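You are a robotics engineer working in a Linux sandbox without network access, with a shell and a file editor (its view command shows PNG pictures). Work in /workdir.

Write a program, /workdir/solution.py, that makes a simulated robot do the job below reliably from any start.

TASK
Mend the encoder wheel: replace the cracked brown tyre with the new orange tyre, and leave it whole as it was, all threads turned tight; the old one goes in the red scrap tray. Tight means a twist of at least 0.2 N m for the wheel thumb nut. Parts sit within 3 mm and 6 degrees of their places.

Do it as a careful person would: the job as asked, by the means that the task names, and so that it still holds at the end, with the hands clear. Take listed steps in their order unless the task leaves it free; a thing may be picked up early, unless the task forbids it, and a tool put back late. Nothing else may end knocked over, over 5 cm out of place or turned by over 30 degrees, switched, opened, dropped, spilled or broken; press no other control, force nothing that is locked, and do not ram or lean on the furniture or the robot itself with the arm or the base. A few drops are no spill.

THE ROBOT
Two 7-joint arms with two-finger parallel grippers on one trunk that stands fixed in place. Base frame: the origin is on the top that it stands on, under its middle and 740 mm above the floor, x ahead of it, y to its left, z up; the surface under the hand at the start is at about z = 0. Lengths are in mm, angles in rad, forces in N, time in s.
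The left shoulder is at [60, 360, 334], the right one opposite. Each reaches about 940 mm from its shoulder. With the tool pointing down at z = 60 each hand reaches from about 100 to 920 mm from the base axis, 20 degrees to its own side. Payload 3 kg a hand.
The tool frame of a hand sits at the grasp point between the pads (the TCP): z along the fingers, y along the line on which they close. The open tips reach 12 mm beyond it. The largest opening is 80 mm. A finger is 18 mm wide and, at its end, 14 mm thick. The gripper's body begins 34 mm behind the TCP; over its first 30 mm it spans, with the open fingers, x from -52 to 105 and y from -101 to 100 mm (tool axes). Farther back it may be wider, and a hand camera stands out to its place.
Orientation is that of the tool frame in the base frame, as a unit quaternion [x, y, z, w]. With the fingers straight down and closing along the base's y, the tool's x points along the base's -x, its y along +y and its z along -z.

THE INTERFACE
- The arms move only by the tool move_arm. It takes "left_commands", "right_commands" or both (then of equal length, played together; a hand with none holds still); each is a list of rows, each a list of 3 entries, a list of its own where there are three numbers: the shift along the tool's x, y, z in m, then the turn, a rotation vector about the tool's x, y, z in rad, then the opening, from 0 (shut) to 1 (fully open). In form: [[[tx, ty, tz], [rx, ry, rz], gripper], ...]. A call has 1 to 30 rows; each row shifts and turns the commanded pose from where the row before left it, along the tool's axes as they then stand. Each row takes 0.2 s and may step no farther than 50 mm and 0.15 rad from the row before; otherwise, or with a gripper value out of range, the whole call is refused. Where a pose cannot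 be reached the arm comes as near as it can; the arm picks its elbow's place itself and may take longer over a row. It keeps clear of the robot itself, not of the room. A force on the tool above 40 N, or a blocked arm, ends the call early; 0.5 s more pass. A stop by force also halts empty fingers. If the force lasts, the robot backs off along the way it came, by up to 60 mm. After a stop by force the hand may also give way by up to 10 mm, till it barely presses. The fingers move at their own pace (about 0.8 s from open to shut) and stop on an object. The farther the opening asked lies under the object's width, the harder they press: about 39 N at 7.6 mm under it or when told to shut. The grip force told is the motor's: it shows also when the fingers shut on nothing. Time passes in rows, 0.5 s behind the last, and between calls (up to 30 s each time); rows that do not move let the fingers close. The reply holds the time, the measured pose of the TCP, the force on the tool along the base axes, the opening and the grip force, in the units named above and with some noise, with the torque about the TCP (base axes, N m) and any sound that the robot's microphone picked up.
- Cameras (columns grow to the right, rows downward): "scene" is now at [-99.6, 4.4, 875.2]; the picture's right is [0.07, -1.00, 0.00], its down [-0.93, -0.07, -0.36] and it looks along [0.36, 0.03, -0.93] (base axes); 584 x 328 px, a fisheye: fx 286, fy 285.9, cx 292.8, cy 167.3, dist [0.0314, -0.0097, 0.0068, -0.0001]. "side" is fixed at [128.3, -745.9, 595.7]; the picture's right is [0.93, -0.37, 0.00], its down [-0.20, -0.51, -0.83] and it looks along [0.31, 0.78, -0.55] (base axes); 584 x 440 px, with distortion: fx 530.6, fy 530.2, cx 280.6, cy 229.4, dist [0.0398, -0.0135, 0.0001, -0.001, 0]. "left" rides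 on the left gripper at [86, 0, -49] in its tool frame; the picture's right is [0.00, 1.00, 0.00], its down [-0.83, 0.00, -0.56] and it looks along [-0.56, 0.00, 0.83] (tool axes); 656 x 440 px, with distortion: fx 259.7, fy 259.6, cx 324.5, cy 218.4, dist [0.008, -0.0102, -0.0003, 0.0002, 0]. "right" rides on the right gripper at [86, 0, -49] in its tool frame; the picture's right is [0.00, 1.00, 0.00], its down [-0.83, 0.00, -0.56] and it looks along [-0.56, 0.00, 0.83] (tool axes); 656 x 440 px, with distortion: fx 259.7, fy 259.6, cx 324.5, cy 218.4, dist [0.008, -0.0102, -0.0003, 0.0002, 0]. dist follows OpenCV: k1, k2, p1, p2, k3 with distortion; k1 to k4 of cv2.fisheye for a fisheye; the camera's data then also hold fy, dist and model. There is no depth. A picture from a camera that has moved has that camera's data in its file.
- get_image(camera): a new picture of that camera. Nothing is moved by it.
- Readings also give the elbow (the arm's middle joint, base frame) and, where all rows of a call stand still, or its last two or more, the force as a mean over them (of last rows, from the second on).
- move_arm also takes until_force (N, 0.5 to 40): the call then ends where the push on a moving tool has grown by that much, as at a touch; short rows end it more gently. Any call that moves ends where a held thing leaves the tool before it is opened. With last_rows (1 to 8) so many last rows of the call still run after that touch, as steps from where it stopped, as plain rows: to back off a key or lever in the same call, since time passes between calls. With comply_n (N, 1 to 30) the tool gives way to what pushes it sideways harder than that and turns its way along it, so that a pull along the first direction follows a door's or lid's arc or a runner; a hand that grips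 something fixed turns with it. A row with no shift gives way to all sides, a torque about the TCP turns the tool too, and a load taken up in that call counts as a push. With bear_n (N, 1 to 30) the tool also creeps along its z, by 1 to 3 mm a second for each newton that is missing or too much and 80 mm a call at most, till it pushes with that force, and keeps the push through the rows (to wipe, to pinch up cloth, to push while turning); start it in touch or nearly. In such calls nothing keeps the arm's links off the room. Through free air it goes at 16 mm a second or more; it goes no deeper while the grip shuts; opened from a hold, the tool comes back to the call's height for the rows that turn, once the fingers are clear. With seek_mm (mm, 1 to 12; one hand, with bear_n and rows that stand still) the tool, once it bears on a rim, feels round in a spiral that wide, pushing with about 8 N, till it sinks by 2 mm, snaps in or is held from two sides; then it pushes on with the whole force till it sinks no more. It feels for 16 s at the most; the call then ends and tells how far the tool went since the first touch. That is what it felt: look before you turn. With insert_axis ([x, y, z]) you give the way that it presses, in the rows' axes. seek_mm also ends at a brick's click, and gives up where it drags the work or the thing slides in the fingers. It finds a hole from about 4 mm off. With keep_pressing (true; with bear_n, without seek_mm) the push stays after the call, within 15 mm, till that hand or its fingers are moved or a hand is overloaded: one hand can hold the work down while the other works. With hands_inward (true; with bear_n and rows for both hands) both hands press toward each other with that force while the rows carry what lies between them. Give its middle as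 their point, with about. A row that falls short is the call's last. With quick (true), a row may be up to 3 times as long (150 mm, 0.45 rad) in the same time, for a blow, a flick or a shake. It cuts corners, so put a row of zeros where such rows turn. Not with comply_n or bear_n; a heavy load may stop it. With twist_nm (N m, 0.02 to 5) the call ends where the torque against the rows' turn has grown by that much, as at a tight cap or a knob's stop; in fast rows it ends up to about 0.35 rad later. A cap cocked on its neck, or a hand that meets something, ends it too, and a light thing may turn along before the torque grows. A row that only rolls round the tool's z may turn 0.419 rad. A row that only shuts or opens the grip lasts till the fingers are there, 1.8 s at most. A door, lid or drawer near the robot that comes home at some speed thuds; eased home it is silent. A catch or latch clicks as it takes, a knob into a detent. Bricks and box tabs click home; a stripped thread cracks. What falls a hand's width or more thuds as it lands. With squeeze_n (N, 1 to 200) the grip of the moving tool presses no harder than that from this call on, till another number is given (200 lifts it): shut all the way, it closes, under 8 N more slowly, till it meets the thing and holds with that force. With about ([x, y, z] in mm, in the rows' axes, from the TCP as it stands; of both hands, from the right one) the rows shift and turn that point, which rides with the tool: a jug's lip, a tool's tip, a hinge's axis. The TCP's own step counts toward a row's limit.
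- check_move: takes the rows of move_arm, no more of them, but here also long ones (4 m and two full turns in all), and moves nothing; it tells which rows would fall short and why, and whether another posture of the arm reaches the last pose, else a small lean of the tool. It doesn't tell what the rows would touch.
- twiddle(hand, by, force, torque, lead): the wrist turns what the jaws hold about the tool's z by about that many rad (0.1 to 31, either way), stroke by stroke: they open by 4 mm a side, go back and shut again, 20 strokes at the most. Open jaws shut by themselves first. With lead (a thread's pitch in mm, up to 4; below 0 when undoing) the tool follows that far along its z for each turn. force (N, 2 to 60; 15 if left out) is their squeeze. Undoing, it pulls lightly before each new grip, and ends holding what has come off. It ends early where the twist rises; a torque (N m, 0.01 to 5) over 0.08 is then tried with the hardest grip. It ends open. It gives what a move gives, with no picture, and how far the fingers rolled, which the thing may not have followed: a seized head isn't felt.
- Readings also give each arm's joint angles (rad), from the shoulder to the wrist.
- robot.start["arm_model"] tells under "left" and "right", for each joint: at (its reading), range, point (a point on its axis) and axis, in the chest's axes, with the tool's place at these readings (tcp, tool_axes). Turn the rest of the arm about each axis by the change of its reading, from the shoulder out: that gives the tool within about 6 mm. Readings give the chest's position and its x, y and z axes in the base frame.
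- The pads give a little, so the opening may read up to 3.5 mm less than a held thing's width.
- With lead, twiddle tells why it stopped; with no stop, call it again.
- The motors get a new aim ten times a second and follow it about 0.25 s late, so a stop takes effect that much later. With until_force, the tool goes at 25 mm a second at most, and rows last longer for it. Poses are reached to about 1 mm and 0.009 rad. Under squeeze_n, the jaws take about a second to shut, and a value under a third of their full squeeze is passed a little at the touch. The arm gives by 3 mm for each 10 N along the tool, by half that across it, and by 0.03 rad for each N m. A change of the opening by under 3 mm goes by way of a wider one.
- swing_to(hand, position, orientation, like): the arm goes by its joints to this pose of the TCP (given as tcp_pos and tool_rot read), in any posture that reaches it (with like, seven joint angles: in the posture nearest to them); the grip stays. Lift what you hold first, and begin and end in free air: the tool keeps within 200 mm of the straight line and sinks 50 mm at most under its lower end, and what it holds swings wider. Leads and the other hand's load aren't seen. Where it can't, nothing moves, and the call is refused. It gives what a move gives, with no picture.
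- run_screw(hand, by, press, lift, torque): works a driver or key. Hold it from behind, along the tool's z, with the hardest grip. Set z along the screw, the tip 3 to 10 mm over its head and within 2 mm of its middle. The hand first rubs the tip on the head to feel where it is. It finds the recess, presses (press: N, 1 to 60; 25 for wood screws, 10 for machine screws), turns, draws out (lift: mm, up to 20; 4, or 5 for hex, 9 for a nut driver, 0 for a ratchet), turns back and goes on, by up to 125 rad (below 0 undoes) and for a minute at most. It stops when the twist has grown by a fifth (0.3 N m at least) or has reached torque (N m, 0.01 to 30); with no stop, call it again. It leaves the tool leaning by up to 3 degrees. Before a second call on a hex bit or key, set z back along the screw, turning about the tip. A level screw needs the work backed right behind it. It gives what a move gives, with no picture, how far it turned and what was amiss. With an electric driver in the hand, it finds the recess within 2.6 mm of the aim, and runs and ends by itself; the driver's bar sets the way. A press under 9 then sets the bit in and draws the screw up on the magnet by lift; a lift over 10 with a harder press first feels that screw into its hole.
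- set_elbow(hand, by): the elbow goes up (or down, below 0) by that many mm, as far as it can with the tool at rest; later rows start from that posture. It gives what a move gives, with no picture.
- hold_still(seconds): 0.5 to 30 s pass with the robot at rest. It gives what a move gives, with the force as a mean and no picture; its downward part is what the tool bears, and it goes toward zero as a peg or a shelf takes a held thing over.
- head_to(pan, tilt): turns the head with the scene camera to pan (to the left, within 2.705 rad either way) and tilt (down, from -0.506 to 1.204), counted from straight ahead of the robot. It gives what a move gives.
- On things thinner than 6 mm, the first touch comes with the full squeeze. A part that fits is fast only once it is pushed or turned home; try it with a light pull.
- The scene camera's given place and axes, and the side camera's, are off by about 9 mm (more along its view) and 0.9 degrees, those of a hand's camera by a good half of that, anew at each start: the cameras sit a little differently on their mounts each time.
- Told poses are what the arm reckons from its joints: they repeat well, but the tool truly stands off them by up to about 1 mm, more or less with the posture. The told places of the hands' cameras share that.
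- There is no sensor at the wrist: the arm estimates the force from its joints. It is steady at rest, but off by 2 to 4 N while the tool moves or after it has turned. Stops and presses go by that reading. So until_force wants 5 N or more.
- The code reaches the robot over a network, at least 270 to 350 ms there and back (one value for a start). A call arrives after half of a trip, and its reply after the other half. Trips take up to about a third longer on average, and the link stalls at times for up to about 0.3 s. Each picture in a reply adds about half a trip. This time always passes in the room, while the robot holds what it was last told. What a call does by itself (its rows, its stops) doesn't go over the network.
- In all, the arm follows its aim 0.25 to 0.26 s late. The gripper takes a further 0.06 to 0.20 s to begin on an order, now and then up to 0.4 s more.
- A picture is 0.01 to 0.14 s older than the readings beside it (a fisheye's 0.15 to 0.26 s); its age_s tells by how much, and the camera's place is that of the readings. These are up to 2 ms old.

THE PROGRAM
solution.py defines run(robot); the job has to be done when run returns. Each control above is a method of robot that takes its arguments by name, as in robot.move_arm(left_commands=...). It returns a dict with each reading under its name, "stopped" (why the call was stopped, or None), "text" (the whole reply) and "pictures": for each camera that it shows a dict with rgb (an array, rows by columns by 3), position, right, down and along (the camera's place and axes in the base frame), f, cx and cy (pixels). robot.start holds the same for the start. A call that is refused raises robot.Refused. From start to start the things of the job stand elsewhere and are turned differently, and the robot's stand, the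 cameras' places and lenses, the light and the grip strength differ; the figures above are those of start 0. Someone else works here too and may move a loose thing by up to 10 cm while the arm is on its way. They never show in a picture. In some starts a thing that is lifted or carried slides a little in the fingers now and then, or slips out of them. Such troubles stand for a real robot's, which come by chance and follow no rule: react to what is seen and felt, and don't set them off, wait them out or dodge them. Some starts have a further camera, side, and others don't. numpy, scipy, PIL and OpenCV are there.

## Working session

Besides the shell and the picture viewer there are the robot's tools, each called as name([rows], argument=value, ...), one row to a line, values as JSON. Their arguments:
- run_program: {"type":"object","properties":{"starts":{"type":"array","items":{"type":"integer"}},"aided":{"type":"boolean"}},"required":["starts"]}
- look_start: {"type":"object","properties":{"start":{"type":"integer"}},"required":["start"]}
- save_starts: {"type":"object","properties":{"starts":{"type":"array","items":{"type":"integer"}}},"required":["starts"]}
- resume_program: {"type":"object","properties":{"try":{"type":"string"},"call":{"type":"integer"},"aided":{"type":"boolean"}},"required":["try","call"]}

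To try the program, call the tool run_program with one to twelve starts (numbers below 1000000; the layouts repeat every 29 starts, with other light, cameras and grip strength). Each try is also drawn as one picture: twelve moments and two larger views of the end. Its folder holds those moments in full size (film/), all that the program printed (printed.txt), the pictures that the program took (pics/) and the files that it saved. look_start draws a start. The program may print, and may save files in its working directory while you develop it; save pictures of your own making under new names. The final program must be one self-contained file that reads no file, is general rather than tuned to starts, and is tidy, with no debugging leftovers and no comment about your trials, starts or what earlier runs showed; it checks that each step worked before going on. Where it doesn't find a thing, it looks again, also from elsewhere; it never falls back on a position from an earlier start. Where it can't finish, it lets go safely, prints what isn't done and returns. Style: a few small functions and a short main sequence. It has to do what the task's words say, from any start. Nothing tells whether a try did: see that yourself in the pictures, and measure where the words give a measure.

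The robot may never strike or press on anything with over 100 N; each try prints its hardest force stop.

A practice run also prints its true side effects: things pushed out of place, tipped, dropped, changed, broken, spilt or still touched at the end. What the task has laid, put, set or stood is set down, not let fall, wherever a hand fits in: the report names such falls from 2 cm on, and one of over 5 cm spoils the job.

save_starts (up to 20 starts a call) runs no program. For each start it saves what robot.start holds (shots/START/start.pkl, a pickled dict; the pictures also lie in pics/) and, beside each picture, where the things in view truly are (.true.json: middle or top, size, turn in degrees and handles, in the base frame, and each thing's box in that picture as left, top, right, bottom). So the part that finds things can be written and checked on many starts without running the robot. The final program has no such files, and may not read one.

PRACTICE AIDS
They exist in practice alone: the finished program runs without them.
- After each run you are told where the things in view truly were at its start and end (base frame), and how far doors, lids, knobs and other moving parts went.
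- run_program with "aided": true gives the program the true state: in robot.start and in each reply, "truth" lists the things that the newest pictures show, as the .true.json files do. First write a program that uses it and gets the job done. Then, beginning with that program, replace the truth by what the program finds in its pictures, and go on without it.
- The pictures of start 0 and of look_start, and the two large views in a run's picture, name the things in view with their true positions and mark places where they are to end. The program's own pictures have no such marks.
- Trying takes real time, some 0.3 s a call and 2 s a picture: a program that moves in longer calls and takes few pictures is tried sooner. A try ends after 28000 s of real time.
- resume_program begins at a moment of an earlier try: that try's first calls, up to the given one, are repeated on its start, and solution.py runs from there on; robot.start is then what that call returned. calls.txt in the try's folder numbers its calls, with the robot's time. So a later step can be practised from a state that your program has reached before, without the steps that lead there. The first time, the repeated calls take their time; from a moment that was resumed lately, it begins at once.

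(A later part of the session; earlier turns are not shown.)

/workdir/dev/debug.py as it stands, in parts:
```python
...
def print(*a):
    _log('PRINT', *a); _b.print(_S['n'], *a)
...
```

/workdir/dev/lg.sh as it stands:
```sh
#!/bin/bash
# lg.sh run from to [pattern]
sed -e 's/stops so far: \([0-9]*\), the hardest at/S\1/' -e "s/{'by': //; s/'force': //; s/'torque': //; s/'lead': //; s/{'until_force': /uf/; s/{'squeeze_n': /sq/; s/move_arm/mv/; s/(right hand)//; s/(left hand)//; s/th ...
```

```bash
cd /workdir && W=250 dev/lg.sh 048_start490 115 145 'mv|swing|PRINT|>>>|POSE|FIT' | cut -c1-200; echo ......; W=250 dev/lg.sh 048_start490 425 450 'mv|swing|PRINT|>>>|POSE|FIT|check'
```

```text
115 212 mv r 1 [169.8, 50.1, 120.2] yaw 0.31 [-0. -0.] w 41.5 g 0.1 F [-0.3, -6.2, -5.5] Tz 0.04 j [ 0.8 0.1 0.5 2.6 -0.1 0.4 1.1]
116 214 mv r 1 sq20} [169.6, 49.9, 120] yaw 0.31 [-0. 0.] w 26.4 g 16.8 F [-0.2, -7.7, -3.8] Tz 0.01 j [ 0.8 0.1 0.5 2.7 -0.1 0.4 1.1]
117 219 mv r 19 {'twist_nm': 1.2} [170.1, 50.4, 120.1] yaw -2.17 [-0.01 0. ] w 26.4 g 16.9 F [2, 7.5, 4.1] Tz -0.03 j [ 0.5 0.1 0.8 2.6 -0.2 0.4 -2.7]
118 220 mv r 1 sq200} [170, 50.5, 120.1] yaw -2.17 [-0.01 0. ] w 26.0 g 42.9 F [1.8, 7.9, 5.1] Tz -0.01 j [ 0.5 0.1 0.8 2.6 -0.2 0.4 -2.7]
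119 222 mv r 6 uf12} [170.6, 50.2, 127.5] yaw -2.17 [-0.01 0. ] w 26.0 g 43.4 F [0.2, 0.6, -0.4] Tz -0.05 j [ 0.4 0.1 0.8 2.6 -0.1 0.4 -2.7]
120 222 FIT nut_gap<unscrew thumb nut [170.48 50.36 120.51] [0. 0.] up q 0.48
121 225 mv r 6 [170.2, 50.1, 147.1] yaw -2.17 [-0. 0.] w 26.0 g 43.2 F [0.2, -0.1, -0.2] Tz -0.09 j [ 0.4 -0. 0.9 2.6 0. 0.5 -2.8]
121 225 >>> put_aside
121 225 >>> look_at
122 225 POSE vantage right [169.64 99.82 150. ] yaw -0.00 [ 0. 0. -1.] clear 25 strain 0 cpu 0.1
124 232 mv r 30 [169.1, 97.3, 150] yaw 0.26 [-0. -0.] w 26.0 g 43.3 F [-2.8, -6, -7.2] Tz -0.09 j [ 0.7 0.1 0.6 2.5 -0.1 0.6 1.2]
125 234 mv r 2 [169.2, 99.8, 150.3] yaw 0.01 [-0. -0.01] w 26.0 g 42.9 F [-2.5, -8.3, -7.9] Tz -0.03 j [ 0.7 0.1 0.6 2.5 -0.1 0.6 1.4]
126 234 >>> set_down
127 234 POSE set_down right [280.52 140.29 14.99] yaw -2.09 [-0. -0. -1.] clear 19 strain 0 cpu 0.0
129 239 mv r 30 [221, 122.4, 150.3] yaw 2.04 [0. 0.01] w 0.0 g 35.1 F [-0.9, 0.2, 0] Tz 0.04 j [ 0.4 0.3 0.8 2.4 -0.3 0.6 -0.6] heard: thud stopped in row 18 : the held thing left the tool
129 239 PRINT Trouble: the thumb nut slipped out of the fingers
129 239 >>> free_hands
130 241 mv r 1 sq200} [221, 122.5, 150.3] yaw 2.04 [0. 0.01] w 42.5 g 0.1 F [-1.4, 0.7, 0.1] Tz 0.01 j [ 0.4 0.3 0.8 2.4 -0.3 0.6 -0.6]
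130 241 >>> find thumb nut
130 241 >>> look_at
131 241 POSE vantage right [221. 122.4 150. ] yaw 1.90 [-0. 0. -1.] clear 29 strain 0 cpu 0.1
133 242 mv r 2 [221.1, 122.2, 150.3] yaw 1.90 [ 0. -0.] w 42.5 g 0.1 F [0.1, -1.8, -1.8] Tz 0.0 j [ 0.5 0.3 0.8 2.4 -0.3 0.6 -0.4]
134 242 FIT fit_any_way<lie_among thumb nut [204.2 117.41 -4.8 ] [0. 0.] up q 0.16
134 242 FIT fit_any_way<lie_among thumb nut [204.2 116.81 -4.8 ] [0. 0.] DOWN q 0.17
134 242 FIT fit_any_way<lie_among thumb nut [206.71 113.86 1.63] [-30. 15.] up q 0.29
134 242 FIT fit_any_way<lie_among thumb nut [206.22 111.62 11.74] [39. 43.] DOWN q 0.24
134 242 FIT fit_any_way<lie_among thumb nut [206.62 111.19 13.22] [39. 44.] DOWN q 0.24
134 242 FIT fit_any_way<lie_among thumb nut [204.2 119.28 -4.8 ] [ 20. -22.] DOWN q 0.27
134 242 FIT fit_any_way<lie_among thumb nut [208.3 115.88 7.8 ] [-38. -18.] up q 0.20
134 242 FIT fit_any_way<lie_among thumb nut [205.44 113.39 -4.8 ] [-29. -32.] up q 0.19
134 242 FIT fit_any_way<lie_among thumb nut [263.16 166.43 -4.8 ] [0. 0.] up q 0.19
134 242 FIT fit_any_way<lie_among thumb nut [272.86 166.51 -4.8 ] [0. 0.] DOWN q 0.23
134 242 FIT fit_any_way<lie_among thumb nut [275.27 172.8 -4.8 ] [-22. 22.] up q 0.28
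134 242 FIT fit_any_way<lie_among thumb nut [267.92 154.37 9.04] [ 47. -15.] DOWN q 0.31
134 242 FIT fit_any_way<lie_among thumb nut [272.01 172.8 -4.8 ] [32. 57.] up q 0.28
134 242 FIT fit_any_way<lie_among thumb nut [271.52 163.31 4.09] [ 22. -38.] DOWN q 0.35
134 242 FIT fit_any_way<lie_among thumb nut [268.69 170.12 -4.8 ] [-49. 40.] DOWN q 0.33
134 242 FIT fit_any_way<lie_among thumb nut [275.47 172.8 -4.8 ] [-32. -58.] up q 0.28
134 242 FIT fit_any_way<lie_among thumb nut [179.58 48.48 102.2 ] [0. 0.] up q 0.04
134 242 FIT fit_any_way<lie_among thumb nut [179.38 48.52 106.97] [0. 0.] DOWN q 0.03
134 242 FIT fit_any_way<lie_among thumb nut [163.12 38.56 124.05] [-26. -37.] up q 0.13
134 242 FIT fit_any_way<lie_among thumb nut [154.72 55.68 98.06] [67. 22.] DOWN q 0.04
134 242 FIT fit_any_way<lie_among thumb nut [171.05 53.74 100.75] [ 3. 82.] DOWN q 0.07
134 242 FIT fit_any_way<lie_among thumb nut [168.98 50.2 99.95] [19. -1.] DOWN q 0.06
134 242 FIT fit_any_way<lie_among thumb nut [167.09 49.96 105.11] [-69. 6.] up q 0.04
134 242 FIT fit_any_way<lie_among thumb nut [157.28 49.43 101.2 ] [-22. -68.] up q 0.07
134 242 FIT fit_any_way<lie_among thumb nut [69.24 63.82 -4.8 ] [0. 0.] up q 0.19
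134 242 FIT fit_any_way<lie_among thumb nut [67.2 64.05 -4.8 ] [0. 0.] DOWN q 0.19
134 242 FIT fit_any_way<lie_among thumb nut [77.08 66.22 2.28] [ 18. -44.] up q 0.26
134 242 FIT fit_any_way<lie_among thumb nut [85.7 62.78 15. ] [73. 16.] up q 0.20
134 242 FIT fit_any_way<lie_among thumb nut [79.53 61.31 3.17] [ 4. 86.] up q 0.37
134 242 FIT fit_any_way<lie_among thumb nut [89.73 63.22 16.53] [-26. 32.] DOWN q 0.28
134 242 FIT fit_any_way<lie_among thumb nut [69.63 65.21 -3.69] [-29. 39.] DOWN q 0.25
134 242 FIT fit_any_way<lie_among thumb nut [78.62 63.71 4.31] [-11. -79.] DOWN q 0.34
134 242 FIT fit_any_way<lie_among thumb nut [266.57 448.8 -2.13] [0. 0.] up q 0.07
134 242 FIT fit_any_way<lie_among thumb nut [276.34 448.8 -4.8 ] [0. 0.] DOWN q 0.06
134 242 FIT fit_any_way<lie_among thumb nut [271.25 429.37 8.57] [-18. -47.] up q 0.10
134 242 FIT fit_any_way<lie_among thumb nut [286.8 448.8 -4.8] [86. 1.] up q 0.34
134 242 FIT fit_any_way<lie_among thumb nut [266.49 415.2 28.8 ] [48. 42.] up q 0.14
134 242 FIT fit_any_way<lie_among thumb nut [267.91 415.2 28.28] [48. 2.] DOWN q 0.14
134 242 FIT fit_any_way<lie_among thumb nut [266.07 415.2 28.8 ] [-88. 2.] DOWN q 0.35
134 242 FIT fit_any_way<lie_among thumb nut [276.18 448.8 -2.76] [-38. -38.] up q 0.10
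134 242 FIT fit_any_way<lie_among thumb nut [496.8 338.8 -4.8] [0. 0.] up q 0.07
134 242 FIT fit_any_way<lie_among thumb nut [484.64 332.02 8.01] [0. 0.] DOWN q 0.11
134 242 FIT fit_any_way<lie_among thumb nut [488.49 338.8 4.02] [-33. 23.] up q 0.28
134 242 FIT fit_any_way<lie_among thumb nut [466.77 313.75 16.48] [ 52. -33.] DOWN q 0.33
134 242 FIT fit_any_way<lie_among thumb nut [463.2 305.2 28.8] [-38. 44.] up q 0.31
134 242 FIT fit_any_way<lie_among thumb nut [463.2 307.23 23.32] [ 32. -33.] DOWN q 0.31
134 242 FIT fit_any_way<lie_among thumb nut [473.12 327.67 2.37] [-38. 44.] up q 0.31
134 242 FIT fit_any_way<lie_among thumb nut [463.2 305.2 28.8] [ 28. -58.] DOWN q 0.27
134 242 FIT fit_any_way<lie_among thumb nut [220.14 497.2 17.13] [0. 0.] up q 0.22
134 242 FIT fit_any_way<lie_among thumb nut [221.73 497.2 28.8 ] [0. 0.] DOWN q 0.29
134 242 FIT fit_any_way<lie_among thumb nut [224.2 497.2 28.8] [-7. 19.] up q 0.28
134 242 FIT fit_any_way<lie_among thumb nut [198.39 508.17 5.67] [76. -6.] up q 0.18
134 242 FIT fit_any_way<lie_among thumb nut [208.58 497.2 25.94] [18. 38.] up q 0.21
134 242 FIT fit_any_way<lie_among thumb nut [224.3 497.2 28.8] [26. -7.] DOWN q 0.30
134 242 FIT fit_any_way<lie_among thumb nut [212.61 497.2 17.15] [-34. -24.] DOWN q 0.16
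134 242 FIT fit_any_way<lie_among thumb nut [206.08 517.28 6.57] [-23. -49.] DOWN q 0.18
134 242 >>> look_at
135 242 POSE vantage right [221. 122.4 230. ] yaw 1.90 [-0. 0. -1.] clear 93 strain 0 cpu 0.1
137 255 mv r 4 [221.3, 122.1, 230.2] yaw 1.90 [0. 0.] w 42.5 g 0.2 F [-0.1, -0.4, -1] Tz -0.03 j [ 0.4 0. 0.9 2.3 -0. 0.8 -0.6]
138 255 FIT fit_any_way<lie_among thumb nut [204.68 118.44 -4.8 ] [0. 0.] up q 0.18
138 255 FIT fit_any_way<lie_among thumb nut [209.78 105.6 28.8 ] [0. 0.] DOWN q 0.21
138 255 FIT fit_any_way<lie_among thumb nut [204.92 117.05 -4.8 ] [-23. 24.] up q 0.34
138 255 FIT fit_any_way<lie_among thumb nut [209.09 106.82 27.28] [44. 32.] DOWN q 0.29
138 255 FIT fit_any_way<lie_among thumb nut [206.92 110.77 24.87] [-5. 81.] DOWN q 0.31
138 255 FIT fit_any_way<lie_among thumb nut [204.2 119.2 -4.8] [ 21. -24.] DOWN q 0.33
138 255 FIT fit_any_way<lie_among thumb nut [204.2 119.69 -2.59] [-36. -39.] up q 0.31
138 255 FIT fit_any_way<lie_among thumb nut [204.2 119.89 1.17] [-23. -48.] up q 0.31
138 255 FIT fit_any_way<lie_among thumb nut [198.21 125.33 -4.8 ] [0. 0.] up q 0.25
138 255 FIT fit_any_way<lie_among thumb nut [201.22 121.03 -4.8 ] [0. 0.] DOWN q 0.28
138 255 FIT fit_any_way<lie_among thumb nut [200.63 112.84 -4.8 ] [-19. 31.] up q 0.37
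138 255 FIT fit_any_way<lie_among thumb nut [192.75 126.8 -4.8 ] [ 41. -41.] up q 0.36
138 255 FIT fit_any_way<lie_among thumb nut [203.48 111.78 26.32] [ 7. 64.] DOWN q 0.39
138 255 FIT fit_any_way<lie_among thumb nut [199.73 119.12 -2.83] [12. 48.] DOWN q 0.38
138 255 FIT fit_any_way<lie_among thumb nut [197.42 125.66 -4.8 ] [-42. 40.] DOWN q 0.39
138 255 FIT fit_any_way<lie_among thumb nut [203.77 116.58 21.11] [-10. -61.] up q 0.37
138 255 FIT fit_any_way<lie_among thumb nut [207.43 6.03 -4.8 ] [0. 0.] up q 0.07
138 255 FIT fit_any_way<lie_among thumb nut [206.33 5.52 -4.8 ] [0. 0.] DOWN q 0.08
138 255 FIT fit_any_way<lie_among thumb nut [212.71 2.72 -4.8 ] [-42. 14.] up q 0.10
138 255 FIT fit_any_way<lie_among thumb nut [204.79 11.39 2.35] [82. 1.] DOWN q 0.19
138 255 FIT fit_any_way<lie_among thumb nut [200.45 -3.12 -3.29] [-36. 53.] DOWN q 0.22
138 255 FIT fit_any_way<lie_among thumb nut [208.72 5.23 -0.3 ] [ 41. -15.] DOWN q 0.10
138 255 FIT fit_any_way<lie_among thumb nut [219.22 7.34 -2.97] [-82. -0.] up q 0.18
138 255 FIT fit_any_way<lie_among thumb nut [203.87 3.48 28.8 ] [ 19. -70.] up q 0.23
138 255 FIT fit_any_way<lie_among thumb nut [167.32 58.15 96.7 ] [0. 0.] up q 0.03
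138 255 FIT fit_any_way<lie_among thumb nut [172.52 49.58 98.4 ] [0. 0.] DOWN q 0.04
138 255 FIT fit_any_way<lie_among thumb nut [174.89 55.1 105. ] [-28. -40.] up q 0.06
138 255 FIT fit_any_way<lie_among thumb nut [164.14 52.13 101.57] [ 68. -20.] up q 0.06
138 255 FIT fit_any_way<lie_among thumb nut [170.11 43.04 110.91] [16. 68.] up q 0.08
138 255 FIT fit_any_way<lie_among thumb nut [172.18 56.42 103. ] [-6. 48.] DOWN q 0.07
138 255 FIT fit_any_way<lie_among thumb nut [170.7 53.29 109.62] [-49. 39.] up q 0.07
138 255 FIT fit_any_way<lie_among thumb nut [169.79 57.07 104.35] [ -2. -74.] up q 0.09
138 255 FIT fit_any_way<lie_among thumb nut [140.73 -12.77 -4.8 ] [0. 0.] up q 0.13
138 255 FIT fit_any_way<lie_among thumb nut [139.01 -13.12 -3.07] [0. 0.] DOWN q 0.14
138 255 FIT fit_any_way<lie_among thumb nut [144.14 -13.39 -0.63] [-24. 3.] up q 0.19
138 255 FIT fit_any_way<lie_among thumb nut [133.35 -19.24 -2.46] [46. 38.] up q 0.22
138 255 FIT fit_any_way<lie_among thumb nut [131.2 -23.29 -4.8 ] [38. 52.] up q 0.24
138 255 FIT fit_any_way<lie_among thumb nut [135.04 -15.22 -4.8 ] [25. 28.] DOWN q 0.19
138 255 FIT fit_any_way<lie_among thumb nut [131.2 -19.6 -4.8] [-61. -29.] DOWN q 0.29
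138 255 FIT fit_any_way<lie_among thumb nut [131.2 -25.64 -4.8 ] [-43. -45.] DOWN q 0.25
138 255 FIT fit_any_way<lie_among thumb nut [276.21 514.8 3.81] [0. 0.] up q 0.05
138 255 FIT fit_any_way<lie_among thumb nut [270.16 484.72 28.8 ] [0. 0.] DOWN q 0.07
138 255 FIT fit_any_way<lie_among thumb nut [266. 481.2 28.8] [-48. 7.] up q 0.13
138 255 FIT fit_any_way<lie_among thumb nut [269.64 514.8 15.21] [75. -9.] DOWN q 0.35
138 255 FIT fit_any_way<lie_among thumb nut [266.6 481.2 28.8] [48. 42.] DOWN q 0.18
138 255 FIT fit_any_way<lie_among thumb nut [267.03 481.2 28.8 ] [48. -6.] DOWN q 0.18
138 255 FIT fit_any_way<lie_among thumb nut [270.25 500.35 14.65] [-87. 3.] up q 0.34
138 255 FIT fit_any_way<lie_among thumb nut [266.79 481.2 28.8 ] [-48. -42.] DOWN q 0.12
138 255 FIT fit_any_way<lie_among thumb nut [-96.8 418.8 -4.8] [0. 0.] up q 0.14
138 255 FIT fit_any_way<lie_among thumb nut [-77.54 385.2 23.69] [0. 0.] DOWN q 0.15
138 255 FIT fit_any_way<lie_among thumb nut [-70.15 385.2 28.8 ] [-15. -15.] up q 0.23
138 255 FIT fit_any_way<lie_among thumb nut [-66.97 397.87 10.7 ] [49. 41.] up q 0.36
138 255 FIT fit_any_way<lie_among thumb nut [-63.2 385.2 28.8] [46. 44.] up q 0.25
138 255 FIT fit_any_way<lie_among thumb nut [-78.79 385.2 28.8 ] [22. 21.] DOWN q 0.24
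138 255 FIT fit_any_way<lie_among thumb nut [-96.8 418.8 -4.8] [-57. -33.] up q 0.35
138 255 FIT fit_any_way<lie_among thumb nut [-86.77 404.08 28.8 ] [-45. -45.] DOWN q 0.27
138 255 >>> look_at
139 255 POSE vantage right [221. 122.4 230. ] yaw -2.03 [-0. -0. -1.] clear 46 strain 0 cpu 0.1
141 271 mv r 19 [221.4, 122.6, 230.2] yaw -2.03 [-0. -0.01] w 42.5 g 0.1 F [0.1, 1, -0.7] Tz 0.15 j [ 0.3 0. 0.9 2.3 -0. 0.8 -3. ]
142 271 FIT fit_any_way<lie_among thumb nut [208.57 116.95 18.43] [0. 0.] up q 0.21
142 271 FIT fit_any_way<lie_among thumb nut [206.65 110.2 1.54] [0. 0.] DOWN q 0.24
142 271 FIT fit_any_way<lie_among thumb nut [204.2 105.6 -4.8] [-21. 31.] up q 0.30
142 271 FIT fit_any_way<lie_among thumb nut [210.04 117.41 26.9 ] [42. -1.] DOWN q 0.27
142 271 FIT fit_any_way<lie_among thumb nut [205.96 106.84 -4.8 ] [-26. 45.] up q 0.29
142 271 FIT fit_any_way<lie_among thumb nut [209.94 122.91 28.8 ] [-0. 28.] DOWN q 0.32
142 271 FIT fit_any_way<lie_among thumb nut [204.2 114.33 -1.29] [-45. 19.] DOWN q 0.31
142 271 FIT fit_any_way<lie_among thumb nut [208.34 115.49 14.51] [ 26. -33.] DOWN q 0.32
142 271 FIT fit_any_way<lie_among thumb nut [196.29 104.05 -4.8 ] [0. 0.] up q 0.24
142 271 FIT fit_any_way<lie_among thumb nut [199.58 103.1 -4.8 ] [0. 0.] DOWN q 0.28
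142 271 FIT fit_any_way<lie_among thumb nut [198.79 110.93 -4.8 ] [ 8. -11.] up q 0.28
142 271 FIT fit_any_way<lie_among thumb nut [200.42 102.86 -0.3 ] [80. 4.] up q 0.31
142 271 FIT fit_any_way<lie_among thumb nut [202.63 116.71 10.89] [-40. 34.] DOWN q 0.36
142 271 FIT fit_any_way<lie_among thumb nut [202.72 114.2 2.54] [-19. 27.] DOWN q 0.43
142 271 FIT fit_any_way<lie_among thumb nut [199.94 112.1 -4.8 ] [-57. 16.] DOWN q 0.39
142 271 FIT fit_any_way<lie_among thumb nut [208.29 114.89 20.08] [ 24. -46.] DOWN q 0.38
142 271 FIT fit_any_way<lie_among thumb nut [176.64 45.66 97.08] [0. 0.] up q 0.04
142 271 FIT fit_any_way<lie_among thumb nut [182.76 66.62 121.43] [0. 0.] DOWN q 0.04
142 271 FIT fit_any_way<lie_among thumb nut [157.13 45.18 96.7 ] [ 47. -16.] up q 0.09
142 271 FIT fit_any_way<lie_among thumb nut [152.84 33.02 96.7 ] [84. -1.] up q 0.13
142 271 FIT fit_any_way<lie_among thumb nut [178.8 56.73 114.99] [-32. 56.] up q 0.12
142 271 FIT fit_any_way<lie_among thumb nut [152.84 33.02 96.7 ] [ 37. -29.] DOWN q 0.08
142 271 FIT fit_any_way<lie_among thumb nut [160.72 40.88 100.01] [-61. 29.] DOWN q 0.14
142 271 FIT fit_any_way<lie_among thumb nut [166.15 42.37 105.38] [ 35. -53.] DOWN q 0.12
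142 271 FIT fit_any_way<lie_among thumb nut [ 424.54 -190.8 -4.8 ] [0. 0.] up q 0.22
142 271 FIT fit_any_way<lie_among thumb nut [ 410.15 -166.49 11.38] [0. 0.] DOWN q 0.22
142 271 FIT fit_any_way<lie_among thumb nut [ 428.8 -190.8 -4.8] [-47. 12.] up q 0.44
142 271 FIT fit_any_way<lie_among thumb nut [ 395.2 -157.2 28.8] [48. 33.] DOWN q 0.49
142 271 FIT fit_any_way<lie_among thumb nut [ 428.8 -190.8 -4.8] [ 7. 73.] DOWN q 0.40
142 271 FIT fit_any_way<lie_among thumb nut [ 395.2 -157.2 28.8] [43. 35.] DOWN q 0.45
142 271 FIT fit_any_way<lie_among thumb nut [ 426.91 -190.8 16.54] [-46. -35.] up q 0.45
142 271 FIT fit_any_way<lie_among thumb nut [ 422.73 -190.8 -4.8 ] [-35. -54.] up q 0.52
142 271 FIT fit_any_way<lie_among thumb nut [ -96.8 -112.8 -4.8] [0. 0.] up q 0.29
142 271 FIT fit_any_way<lie_among thumb nut [ -96.8 -112.8 -4.8] [0. 0.] DOWN q 0.31
142 271 FIT fit_any_way<lie_among thumb nut [ -96.8 -112.8 -4.8] [-13. -30.] up q 0.35
142 271 FIT fit_any_way<lie_among thumb nut [-63.2 -79.2 28.8] [ 42. -48.] up q 0.42
142 271 FIT fit_any_way<lie_among thumb nut [-63.2 -79.2 28.8] [-6. 79.] DOWN q 0.39
142 271 FIT fit_any_way<lie_among thumb nut [ -81.99 -108.92 3. ] [-39. -36.] DOWN q 0.40
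142 271 FIT fit_any_way<lie_among thumb nut [-63.2 -79.2 28.8] [-42. 48.] DOWN q 0.44
142 271 FIT fit_any_way<lie_among thumb nut [-63.2 -79.2 28.8] [-14. -39.] up q 0.42
142 271 FIT fit_any_way<lie_among thumb nut [ 225.36 -268.8 -4.8 ] [0. 0.] up q 0.23
142 271 FIT fit_any_way<lie_among thumb nut [ 226.94 -268.8 -4.8 ] [0. 0.] DOWN q 0.28
142 271 FIT fit_any_way<lie_among thumb nut [ 234.41 -255.37 -2.16] [-15. -5.] up q 0.32
142 271 FIT fit_any_way<lie_among thumb nut [ 242.47 -235.2 28.8 ] [86. -4.] DOWN q 0.43
142 271 FIT fit_any_way<lie_among thumb nut [ 231.18 -247.64 16.98] [18. 46.] DOWN q 0.36
142 271 FIT fit_any_way<lie_among thumb nut [ 237.86 -235.2 28.8 ] [17. 26.] DOWN q 0.36
142 271 FIT fit_any_way<lie_among thumb nut [ 242.52 -235.2 28.8 ] [-86. 4.] up q 0.42
142 271 FIT fit_any_way<lie_among thumb nut [ 235.29 -266.16 3.94] [-28. -32.] up q 0.41
142 271 FIT fit_any_way<lie_among thumb nut [ 496.8 -278.8 2.85] [0. 0.] up q 0.25
142 271 FIT fit_any_way<lie_among thumb nut [ 496.8 -278.8 6.65] [0. 0.] DOWN q 0.29
142 271 FIT fit_any_way<lie_among thumb nut [ 496.8 -278.8 -1.45] [-47. 8.] up q 0.47
142 271 FIT fit_any_way<lie_among thumb nut [ 463.2 -245.2 28.8] [46. 34.] DOWN q 0.51
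142 271 FIT fit_any_way<lie_among thumb nut [ 463.2 -245.2 28.8] [46. 35.] DOWN q 0.51
142 271 FIT fit_any_way<lie_among thumb nut [ 465.64 -245.2 28.8 ] [37. 12.] DOWN q 0.51
142 271 FIT fit_any_way<lie_among thumb nut [ 496.8 -278.8 -4.8] [-46. -35.] up q 0.51
142 271 FIT fit_any_way<lie_among thumb nut [ 496.8 -278.8 -4.8] [-44. -35.] up q 0.56
142 271 >>> look_at
143 271 POSE vantage right [ 449.48 -294.96 150. ] yaw -1.24 [ 0. -0. -1.] clear 31 strain 0 cpu 0.1
145 284 mv r 4 [221.1, 121.6, 330.2] yaw -2.03 [-0. -0.01] w 42.5 g 0.1 F [-0.4, -0.6, -0.5] Tz -0.1 j [ 0.4 -0.2 0.9 2.2 0.1 1.1 -3.1]
......
425 715 mv r 2 [170.3, 99.9, 149.5] yaw -0.00 [ 0.01 -0.01] w 52.7 g 0.1 F [0, -1, 0.4] Tz 0.01 j [ 0.9 0.1 0.4 2.5 -0.1 0.6 1.4]
426 715 FIT fit_any_way<lie_among side plate [168.13 50.89 92.05] [0. 0.] up q 0.57
426 715 FIT fit_any_way<lie_among side plate [158.42 56.19 102.54] [0. 0.] DOWN q 0.24
426 715 FIT fit_any_way<lie_among side plate [168.61 50.6 91.63] [-1. 1.] up q 0.57
426 715 FIT fit_any_way<lie_among side plate [169.71 50.35 85.58] [ 66. -24.] up q 0.24
426 715 FIT fit_any_way<lie_among side plate [167.18 58.96 91.91] [-34. 50.] up q 0.26
426 715 FIT fit_any_way<lie_among side plate [160.05 54.66 107.36] [ 27. -23.] DOWN q 0.33
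426 715 FIT fit_any_way<lie_among side plate [160.42 47.92 91.91] [-71. 6.] up q 0.31
426 715 FIT fit_any_way<lie_among side plate [177.17 55.01 84.83] [-11. -51.] up q 0.22
426 715 >>> bring thumb nut
426 715 >>> free_hands
426 715 >>> find thumb nut
426 715 >>> look_at
427 715 check_move right hand would fall short: row 4, 5, 6 (row 4: the arm would meet the other arm; short by 88.0 mm and 0.227 rad; no clear postur
428 715 check_move right hand would fall short: row 3, 4, 5, 6, 7 (row 3: the arm would meet the other arm; short by 89.0 mm and 0.0 rad; no clear po
429 715 check_move right hand would fall short: row 5, 6, 7 (row 5: the arm would meet the other arm; short by 87.0 mm and 0.0 rad; no clear posture 
430 715 check_move right hand would fall short: row 5, 6 (row 5: the arm would meet the other arm; short by 22.0 mm and 0.07 rad; no clear posture re
431 715 check_move right hand would fall short: row 3, 4, 5, 6, 7 (row 3: the arm would meet the other arm; short by 21.0 mm and 0.0 rad; no clear po
432 715 check_move right hand would fall short: row 6, 7 (row 6: the arm would meet the other arm; short by 33.0 mm and 0.0 rad; no clear posture rea
433 715 check_move right hand would fall short: row 3, 4, 5, 6 (row 3: the arm would meet the other arm; short by 12.0 mm and 0.035 rad; no clear pos
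434 715 check_move right hand would fall short: row 2, 3, 4, 5, 6, 7 (row 2: the arm would meet the other arm; short by 12.0 mm and 0.0 rad; no clear
435 715 check_move right hand would fall short: row 4, 5, 6, 7 (row 4: the arm would meet the other arm; short by 11.0 mm and 0.0 rad; no clear postu
436 715 POSE vantage right [-128.88 202.49 150. ] yaw 0.79 [ 0. 0. -1.] clear 70 strain 0 cpu 0.1
438 725 mv r 13 [-85.1, 198.1, 151.3] yaw 0.69 [-0. 0.] w 52.7 g 0.1 F [1.6, 4.6, 1.5] Tz -0.05 j [ 0.7 0.8 1.2 2.1 -1. 1. 1.7]
439 726 mv r 2 [-85.4, 198.5, 151.7] yaw 0.69 [-0. 0.] w 52.7 g 0.0 F [2, 4.2, 1.6] Tz -0.09 j [ 0.7 0.8 1.2 2.1 -1. 1. 1.7]
440 727 mv r 2 [-85.4, 198.5, 151.7] yaw 0.69 [-0. 0.] w 52.7 g 0.0 F [2.2, 4.1, 1.3] Tz -0.1 j [ 0.7 0.8 1.2 2.1 -1. 1. 1.7]
440 727 PRINT Trouble: the right hand did not get to [-129. 202. 150.]: out of reach
440 727 >>> free_hands
440 727 >>> find thumb nut
440 727 >>> look_at
441 728 mv r 10 [-85.4, 198.5, 151.7] yaw 0.69 [-0. 0.] w 52.7 g 0.1 F [2, 4.1, 1.7] Tz -0.1 j [ 0.7 0.8 1.2 2.1 -1. 1. 1.7]
442 732 swing_to r 0 {'position': [335.34318742241584, -128.08163259443123, 460], 'like': [0.7, -0.7, 0, 2.3, 0, 1.5, 0.7], 'orientation': [0, 1, 0, 6.123233995736766e-17]} [334.7, -128.3, 460] yaw 0.00 [0. 0.] w 52.7 g 0.0 F [0.3, 0.3, -0.7] Tz -0.1
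443 732 check_move right hand would fall short: row 7, 8, 9, 10, 11 (row 7: the arm would meet the other arm; short by 64.0 mm and 0.157 rad; no clea
444 732 check_move right hand would fall short: row 6, 7, 8, 9, 10, 11, 12, 13, 14 (row 6: the arm would meet the other arm; short by 45.0 mm and 0.0
445 732 check_move right hand would fall short: row 10, 11, 12, 13, 14 (row 10: the arm would meet the other arm; short by 18.0 mm and 0.0 rad; no cl
446 732 check_move right hand would fall short: row 7, 8, 9, 10 (row 7: the arm would meet the robot's body; short by 118.0 mm and 0.314 rad; another
447 732 check_move right hand would fall short: row 6, 7, 8, 9, 10, 11, 12, 13 (row 6: the arm would meet the robot's body; short by 123.0 mm and 0.0
448 732 check_move right hand would fall short: row 10, 11, 12, 13 (row 10: the arm would meet the robot's body; short by 117.0 mm and 0.0 rad; anoth
449 732 check_move right hand would fall short: row 7, 8, 9, 10 (row 7: the arm would meet the robot's body; short by 78.0 mm and 0.314 rad; another 
450 732 check_move right hand would fall short: row 6, 7, 8, 9, 10, 11, 12, 13, 14 (row 6: the arm would meet the robot's body; short by 98.0 mm and 
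```

View /workdir/runs/048_start490/film.png

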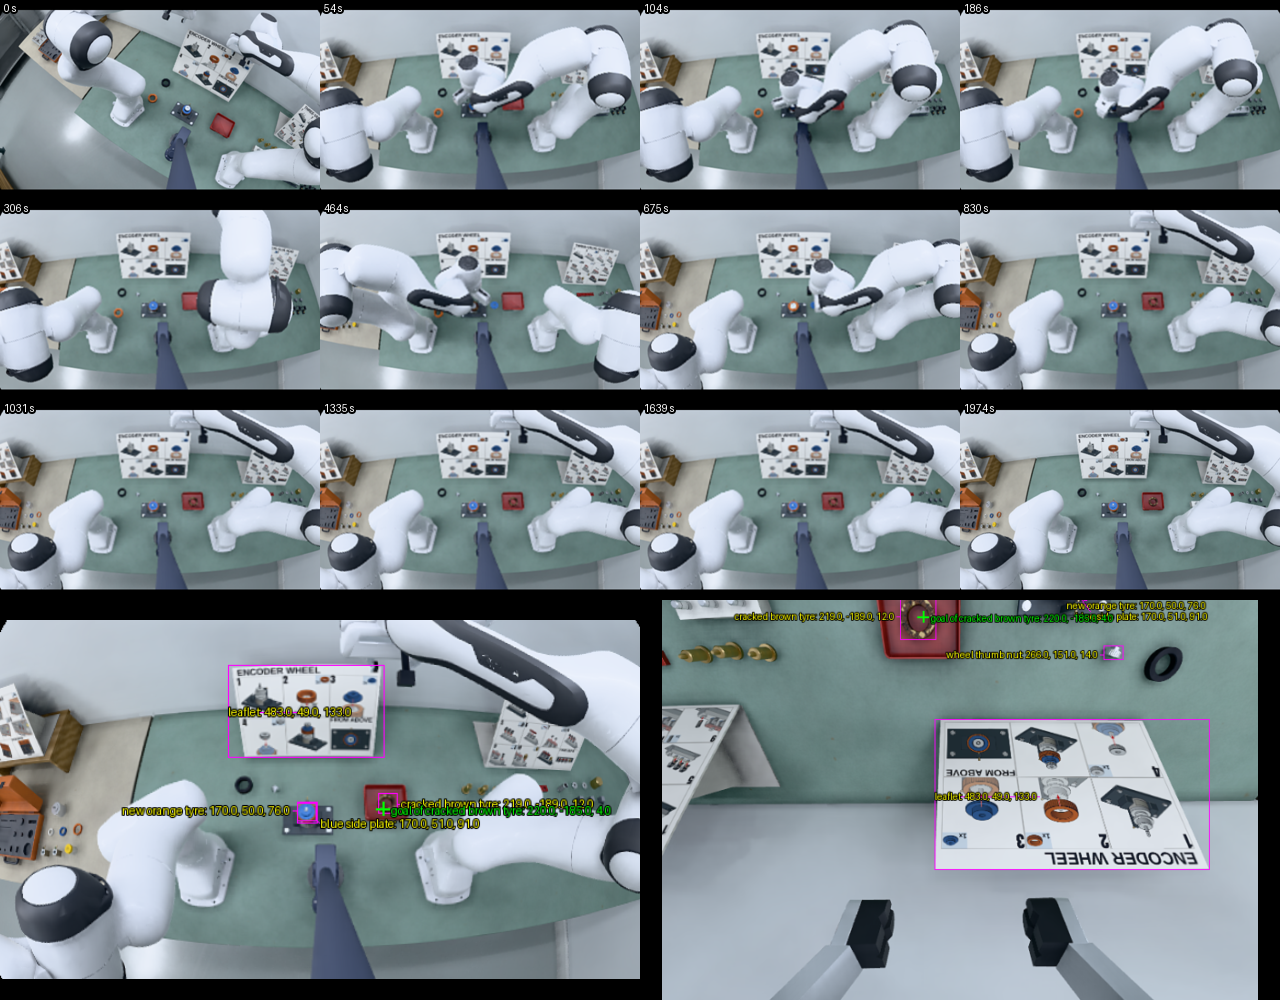

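```bash
cd /workdir && W=200 dev/lg.sh 048_start490 143 185 'swing|PRINT|>>>|POSE|FIT.*q 0\.[4-9]'; ls runs/048_start490/ runs/048_start490/pics | head -60
```

```text
143 271 POSE vantage right [ 449.48 -294.96 150. ] yaw -1.24 [ 0. -0. -1.] clear 31 strain 0 cpu 0.1
150 297 >>> scene_views
150 297 >>> park_hands
158 316 >>> look_at
161 325 swing_to r 0 {'position': [335.34318742241584, -128.08163259443123, 460], 'like': [0.7, -0.7, 0, 2.3, 0, 1.5, 0.7], 'orientation': [0, 1, 0, 6.123233995736766e-17]} [335, -127.5, 460] yaw -0.0
162 325 POSE vantage right [193.64 101.82 150. ] yaw 1.90 [-0. 0. -1.] clear 26 strain 0 cpu 0.1
166 333 FIT fit_any_way<lie_among thumb nut [ -8.68 267.2 28.8 ] [30. 44.] up q 0.43
166 333 FIT fit_any_way<lie_among thumb nut [-34.61 275.64 23.16] [-37. -34.] DOWN q 0.45
166 333 FIT fit_any_way<lie_among thumb nut [-30.46 272.38 26.68] [-36. -43.] DOWN q 0.48
166 333 FIT fit_any_way<lie_among thumb nut [-38.8 300.8 3.54] [ 2. -67.] DOWN q 0.47
166 333 >>> look_at
179 333 POSE vantage right [-119.4 204.63 150. ] yaw 1.11 [ 0. 0. -1.] clear 44 strain 0 cpu 0.1
182 353 FIT fit_any_way<lie_among thumb nut [-29.79 270.84 27.82] [20. 59.] up q 0.45
182 353 FIT fit_any_way<lie_among thumb nut [-47.26 255.58 43.48] [-15. -54.] DOWN q 0.44
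182 353 FIT fit_any_way<lie_among thumb nut [-56.69 306.8 -4.8 ] [4. 1.] up q 0.43
182 353 FIT fit_any_way<lie_among thumb nut [-58.17 273.2 28.8 ] [ 8. 45.] up q 0.45
182 353 FIT fit_any_way<lie_among thumb nut [-52.46 298.63 10.29] [ -6. -43.] DOWN q 0.42
182 353 FIT fit_any_way<lie_among thumb nut [-61.73 273.2 28.8 ] [-16. -53.] DOWN q 0.44
182 353 >>> bring side plate
182 353 >>> free_hands
182 353 >>> find side plate
182 353 >>> look_at
184 370 swing_to r 0 {'position': [335.34318742241584, -128.08163259443123, 460], 'like': [0.7, -0.7, 0, 2.3, 0, 1.5, 0.7], 'orientation': [0, 1, 0, 6.123233995736766e-17]} [335.2, -127.8, 460.1] yaw 
185 370 POSE vantage right [169.64 99.82 150. ] yaw -0.00 [ 0. 0. -1.] clear 25 strain 0 cpu 0.1
runs/048_start490/:
calls.txt
film
film.png
fits.pkl
log.txt
pics
printed.txt
solution.py

runs/048_start490/pics:
000_left.json
000_left.png
000_right.json
000_right.png
000_scene.json
000_scene.png
000_side.json
000_side.png
017_scene.json
017_scene.png
027_right.json
027_right.png
030_right.json
030_right.png
032_right.json
032_right.png
035_right.json
035_right.png
037_right.json
037_right.png
039_right.json
039_right.png
045_right.json
045_right.png
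051_right.json
051_right.png
054_right.json
054_right.png
059_right.json
059_right.png
066_right.json
066_right.png
074_right.json
074_right.png
082_right.json
082_right.png
090_right.json
090_right.png
098_right.json
098_right.png
105_right.json
105_right.png
113_right.json
113_right.png
1188_right.json
1188_right.png
120_right.json
120_right.png
130_right.json
```

```bash
cd /workdir && ls runs/048_start490/pics | grep -E "^1[2-9][0-9]_.*png" ; python3 - <<'E'
import cv2,numpy as np,glob
fs=[f for n in (134,138,142,149,166,182) for f in glob.glob(f'runs/048_start490/pics/{n}_*.png')]
print(fs)
ims=[cv2.imread(f) for f in fs]
for im,f in zip(ims,fs): cv2.putText(im,f.split('/')[-1],(5,15),0,0.5,(0,0,255),1)
while len(ims)%2: ims.append(0*ims[0])
cv2.imwrite('/tmp/a.png',np.vstack([np.hstack(ims[i:i+2]) for i in range(0,len(ims),2)]))
E
ls dev
```

```text
120_right.png
130_right.png
141_right.png
148_right.png
155_right.png
163_right.png
168_right.png
173_right.png
182_right.png
191_scene.png
199_right.png
['runs/048_start490/pics/182_right.png']
a.png
arc.py
b.png
b1.py
b2.py
b3.py
b4.py
base.py
build.sh
c.png
c1.py
c2.py
c3.py
c4.py
col.py
debug.py
drops.py
e1.py
e10.py
e11.py
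e12.py
e13.py
e14.py
e2.py
e3.py
e4.py
e5.py
e6.py
e7.py
e8.py
e9.py
ed.py
final_035.py
fl.py
geo.py
lg.sh
list.py
m0.npy
mont.py
ov.py
pr.sh
sp.py
sp2.py
t1.py
t2.py
t3.py
t4.py
t5.py
t6.py
tw.py
tw2.py
tw3.py
tyres.pkl
x1.py
x2.py
```

View /tmp/a.png

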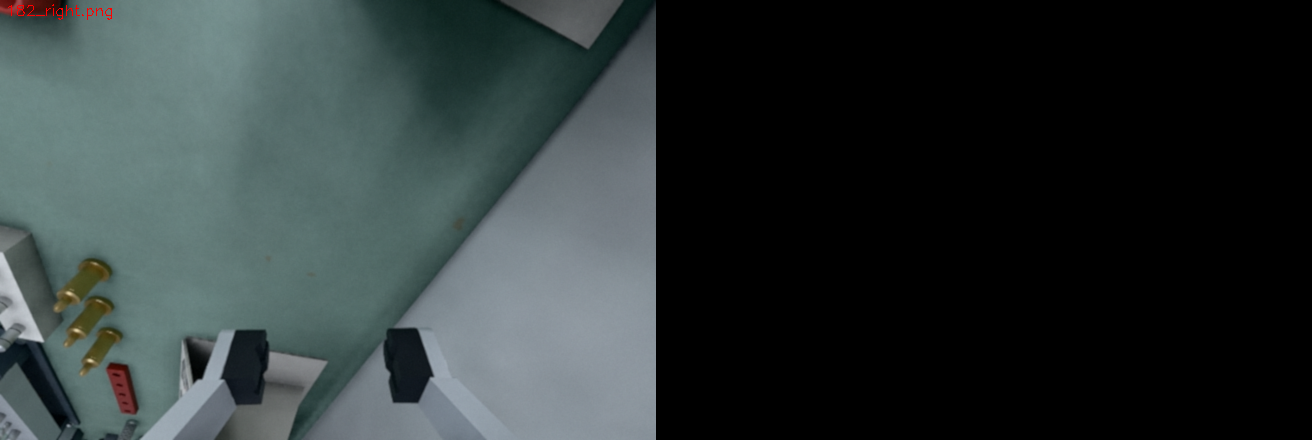

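```bash
cd /workdir && ls runs/048_start490/pics | grep -E "^2[01][0-9]_.*png" ; python3 - <<'E'
import cv2,numpy as np,glob
fs=sorted(f for f in glob.glob(f'runs/048_start490/pics/*_right.png') if 160<int(f.split('/')[-1].split('_')[0])<215 and '182' not in f)[:6]
print(fs)
ims=[cv2.imread(f) for f in fs]
for im,f in zip(ims,fs): cv2.putText(im,f.split('/')[-1],(5,15),0,0.5,(0,0,255),1)
while len(ims)%2: ims.append(0*ims[0])
cv2.imwrite('/tmp/a.png',np.vstack([np.hstack(ims[i:i+2]) for i in range(0,len(ims),2)]))
E
head -60 dev/drops.py; head -50 dev/e14.py
```

```text
217_right.png
['runs/048_start490/pics/163_right.png', 'runs/048_start490/pics/168_right.png', 'runs/048_start490/pics/173_right.png', 'runs/048_start490/pics/199_right.png']


# ================= development: forced drops =================
_play = Hand.play
_D = {'left': None, 'count': {}, 'rng': None, 'step': 0}
_note = Job.pick_up
def _pick(self, part, *a):
    _D['left'] = None
    _note(self, part, *a)
    if _D['rng'] is None: _D['rng'] = np.random.default_rng(int(self.robot.start['pictures']['scene']['rgb'].sum()))
    key = _D['step']
    if not _D['count'].get(key):
        _D['count'][key] = 1
        if _D['rng'].random() < DROP_P: _D['left'] = int(_D['rng'].integers(0, 22 if key != 1 else 45))
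Job.pick_up = _pick
_bring = Job.bring
def _br(self, *a):
    _D['step'] += 1; return _bring(self, *a)
Job.bring = _br
def _pl(self, rows, **o):
    if self.load and _D['left'] is not None and not o:
        if len(rows) > _D['left']:
            k, _D['left'] = _D['left'], None
            w = (self.width + 6) / 80
            rows = rows[:k] + [[r[0], r[1], w] for r in (rows[k:] + [[[0, 0, 0], [0, 0, 0]]] * 3)[:3]] + [[[0, 0, 0], [0, 0, 0], w]] * 2
            _play(self, rows)
            print('DROP', self.load[0].name, self.pose.origin.round())
            return _play(self, [[[0, 0, 0], [0, 0, 0], 0]])
        _D['left'] -= len(rows)
    return _play(self, rows, **o)
Hand.play = _pl
_find = Job.find
def _fi(self, part):
    lie, view = _find(self, part)
    t = [t for t in view.picture['_truth'] if t['name'] == _N[part.name]]
    _log('FOUND', part.name, lie.centre.round(), 'tilt %.0f' % np.degrees(tilt(lie)), 'TRUE', t and (t[0]['centre'], t[0]['tilt']))
    return lie, view
Job.find = _fi
DROP_P = 1.0


def run(robot):
    job = Job(robot)
    right, left = job.hands
    right.unwind()
    right.travel(Frame(np.array([250., 100, 150]), pointing_down(0)))
    def probe(p):
        out = []
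        for pitch in (-0.6, -0.48, -0.3, 0, 0.45, 0.7, 0.9):
            ok = []
            for yaw in YAWS:
                away = np.arctan2(360 - p[1], 60 - p[0]) + (np.pi if pitch > 0 else 0)
                if pitch and abs(wrapped(yaw - away)) > 1.1 or not pitch and abs(np.sin(yaw - away)) > 0.4: continue
                pose = grip_pose(NEW_TYRE, Lie(np.array([*p, 8.0]), UP), pointing_down(yaw, pitch))
                rows = right.rows([Frame(right.pose.origin, pose.turn), at_height(pose, 150), pose], 120, 0.6)
                if 'fall short' not in robot.check_move(right_commands=rows)['text']: ok.append(str(round(np.degrees(yaw))))
                else:
                    low = raised(pose, 30)
                    rows = right.rows([Frame(right.pose.origin, pose.turn), Frame(low.origin + [0.8 * (p[0] - 60), 0.8 * (p[1] - 360), 0], pose.turn), low, pose], 120, 0.6)
                    if 'fall short' not in robot.check_move(right_commands=rows)['text']: ok.append('(%d)' % round(np.degrees(yaw)))
            out.append('%.2f: %s' % (pitch, ' '.join(ok)))
        print(p, ' | '.join(out))
    for like in (None, [-2.1, -0.2, 0, 1.9, 0, 1.4, -0.7]):
        if like: left.read(robot.swing_to(hand='left', position=left.berth.origin.tolist(), orientation=left.berth.turn.as_quat().tolist(), like=like))
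        print(left.joints)
        for p in ((102, 242), (40, 238), (165, 320)): probe(p)
```

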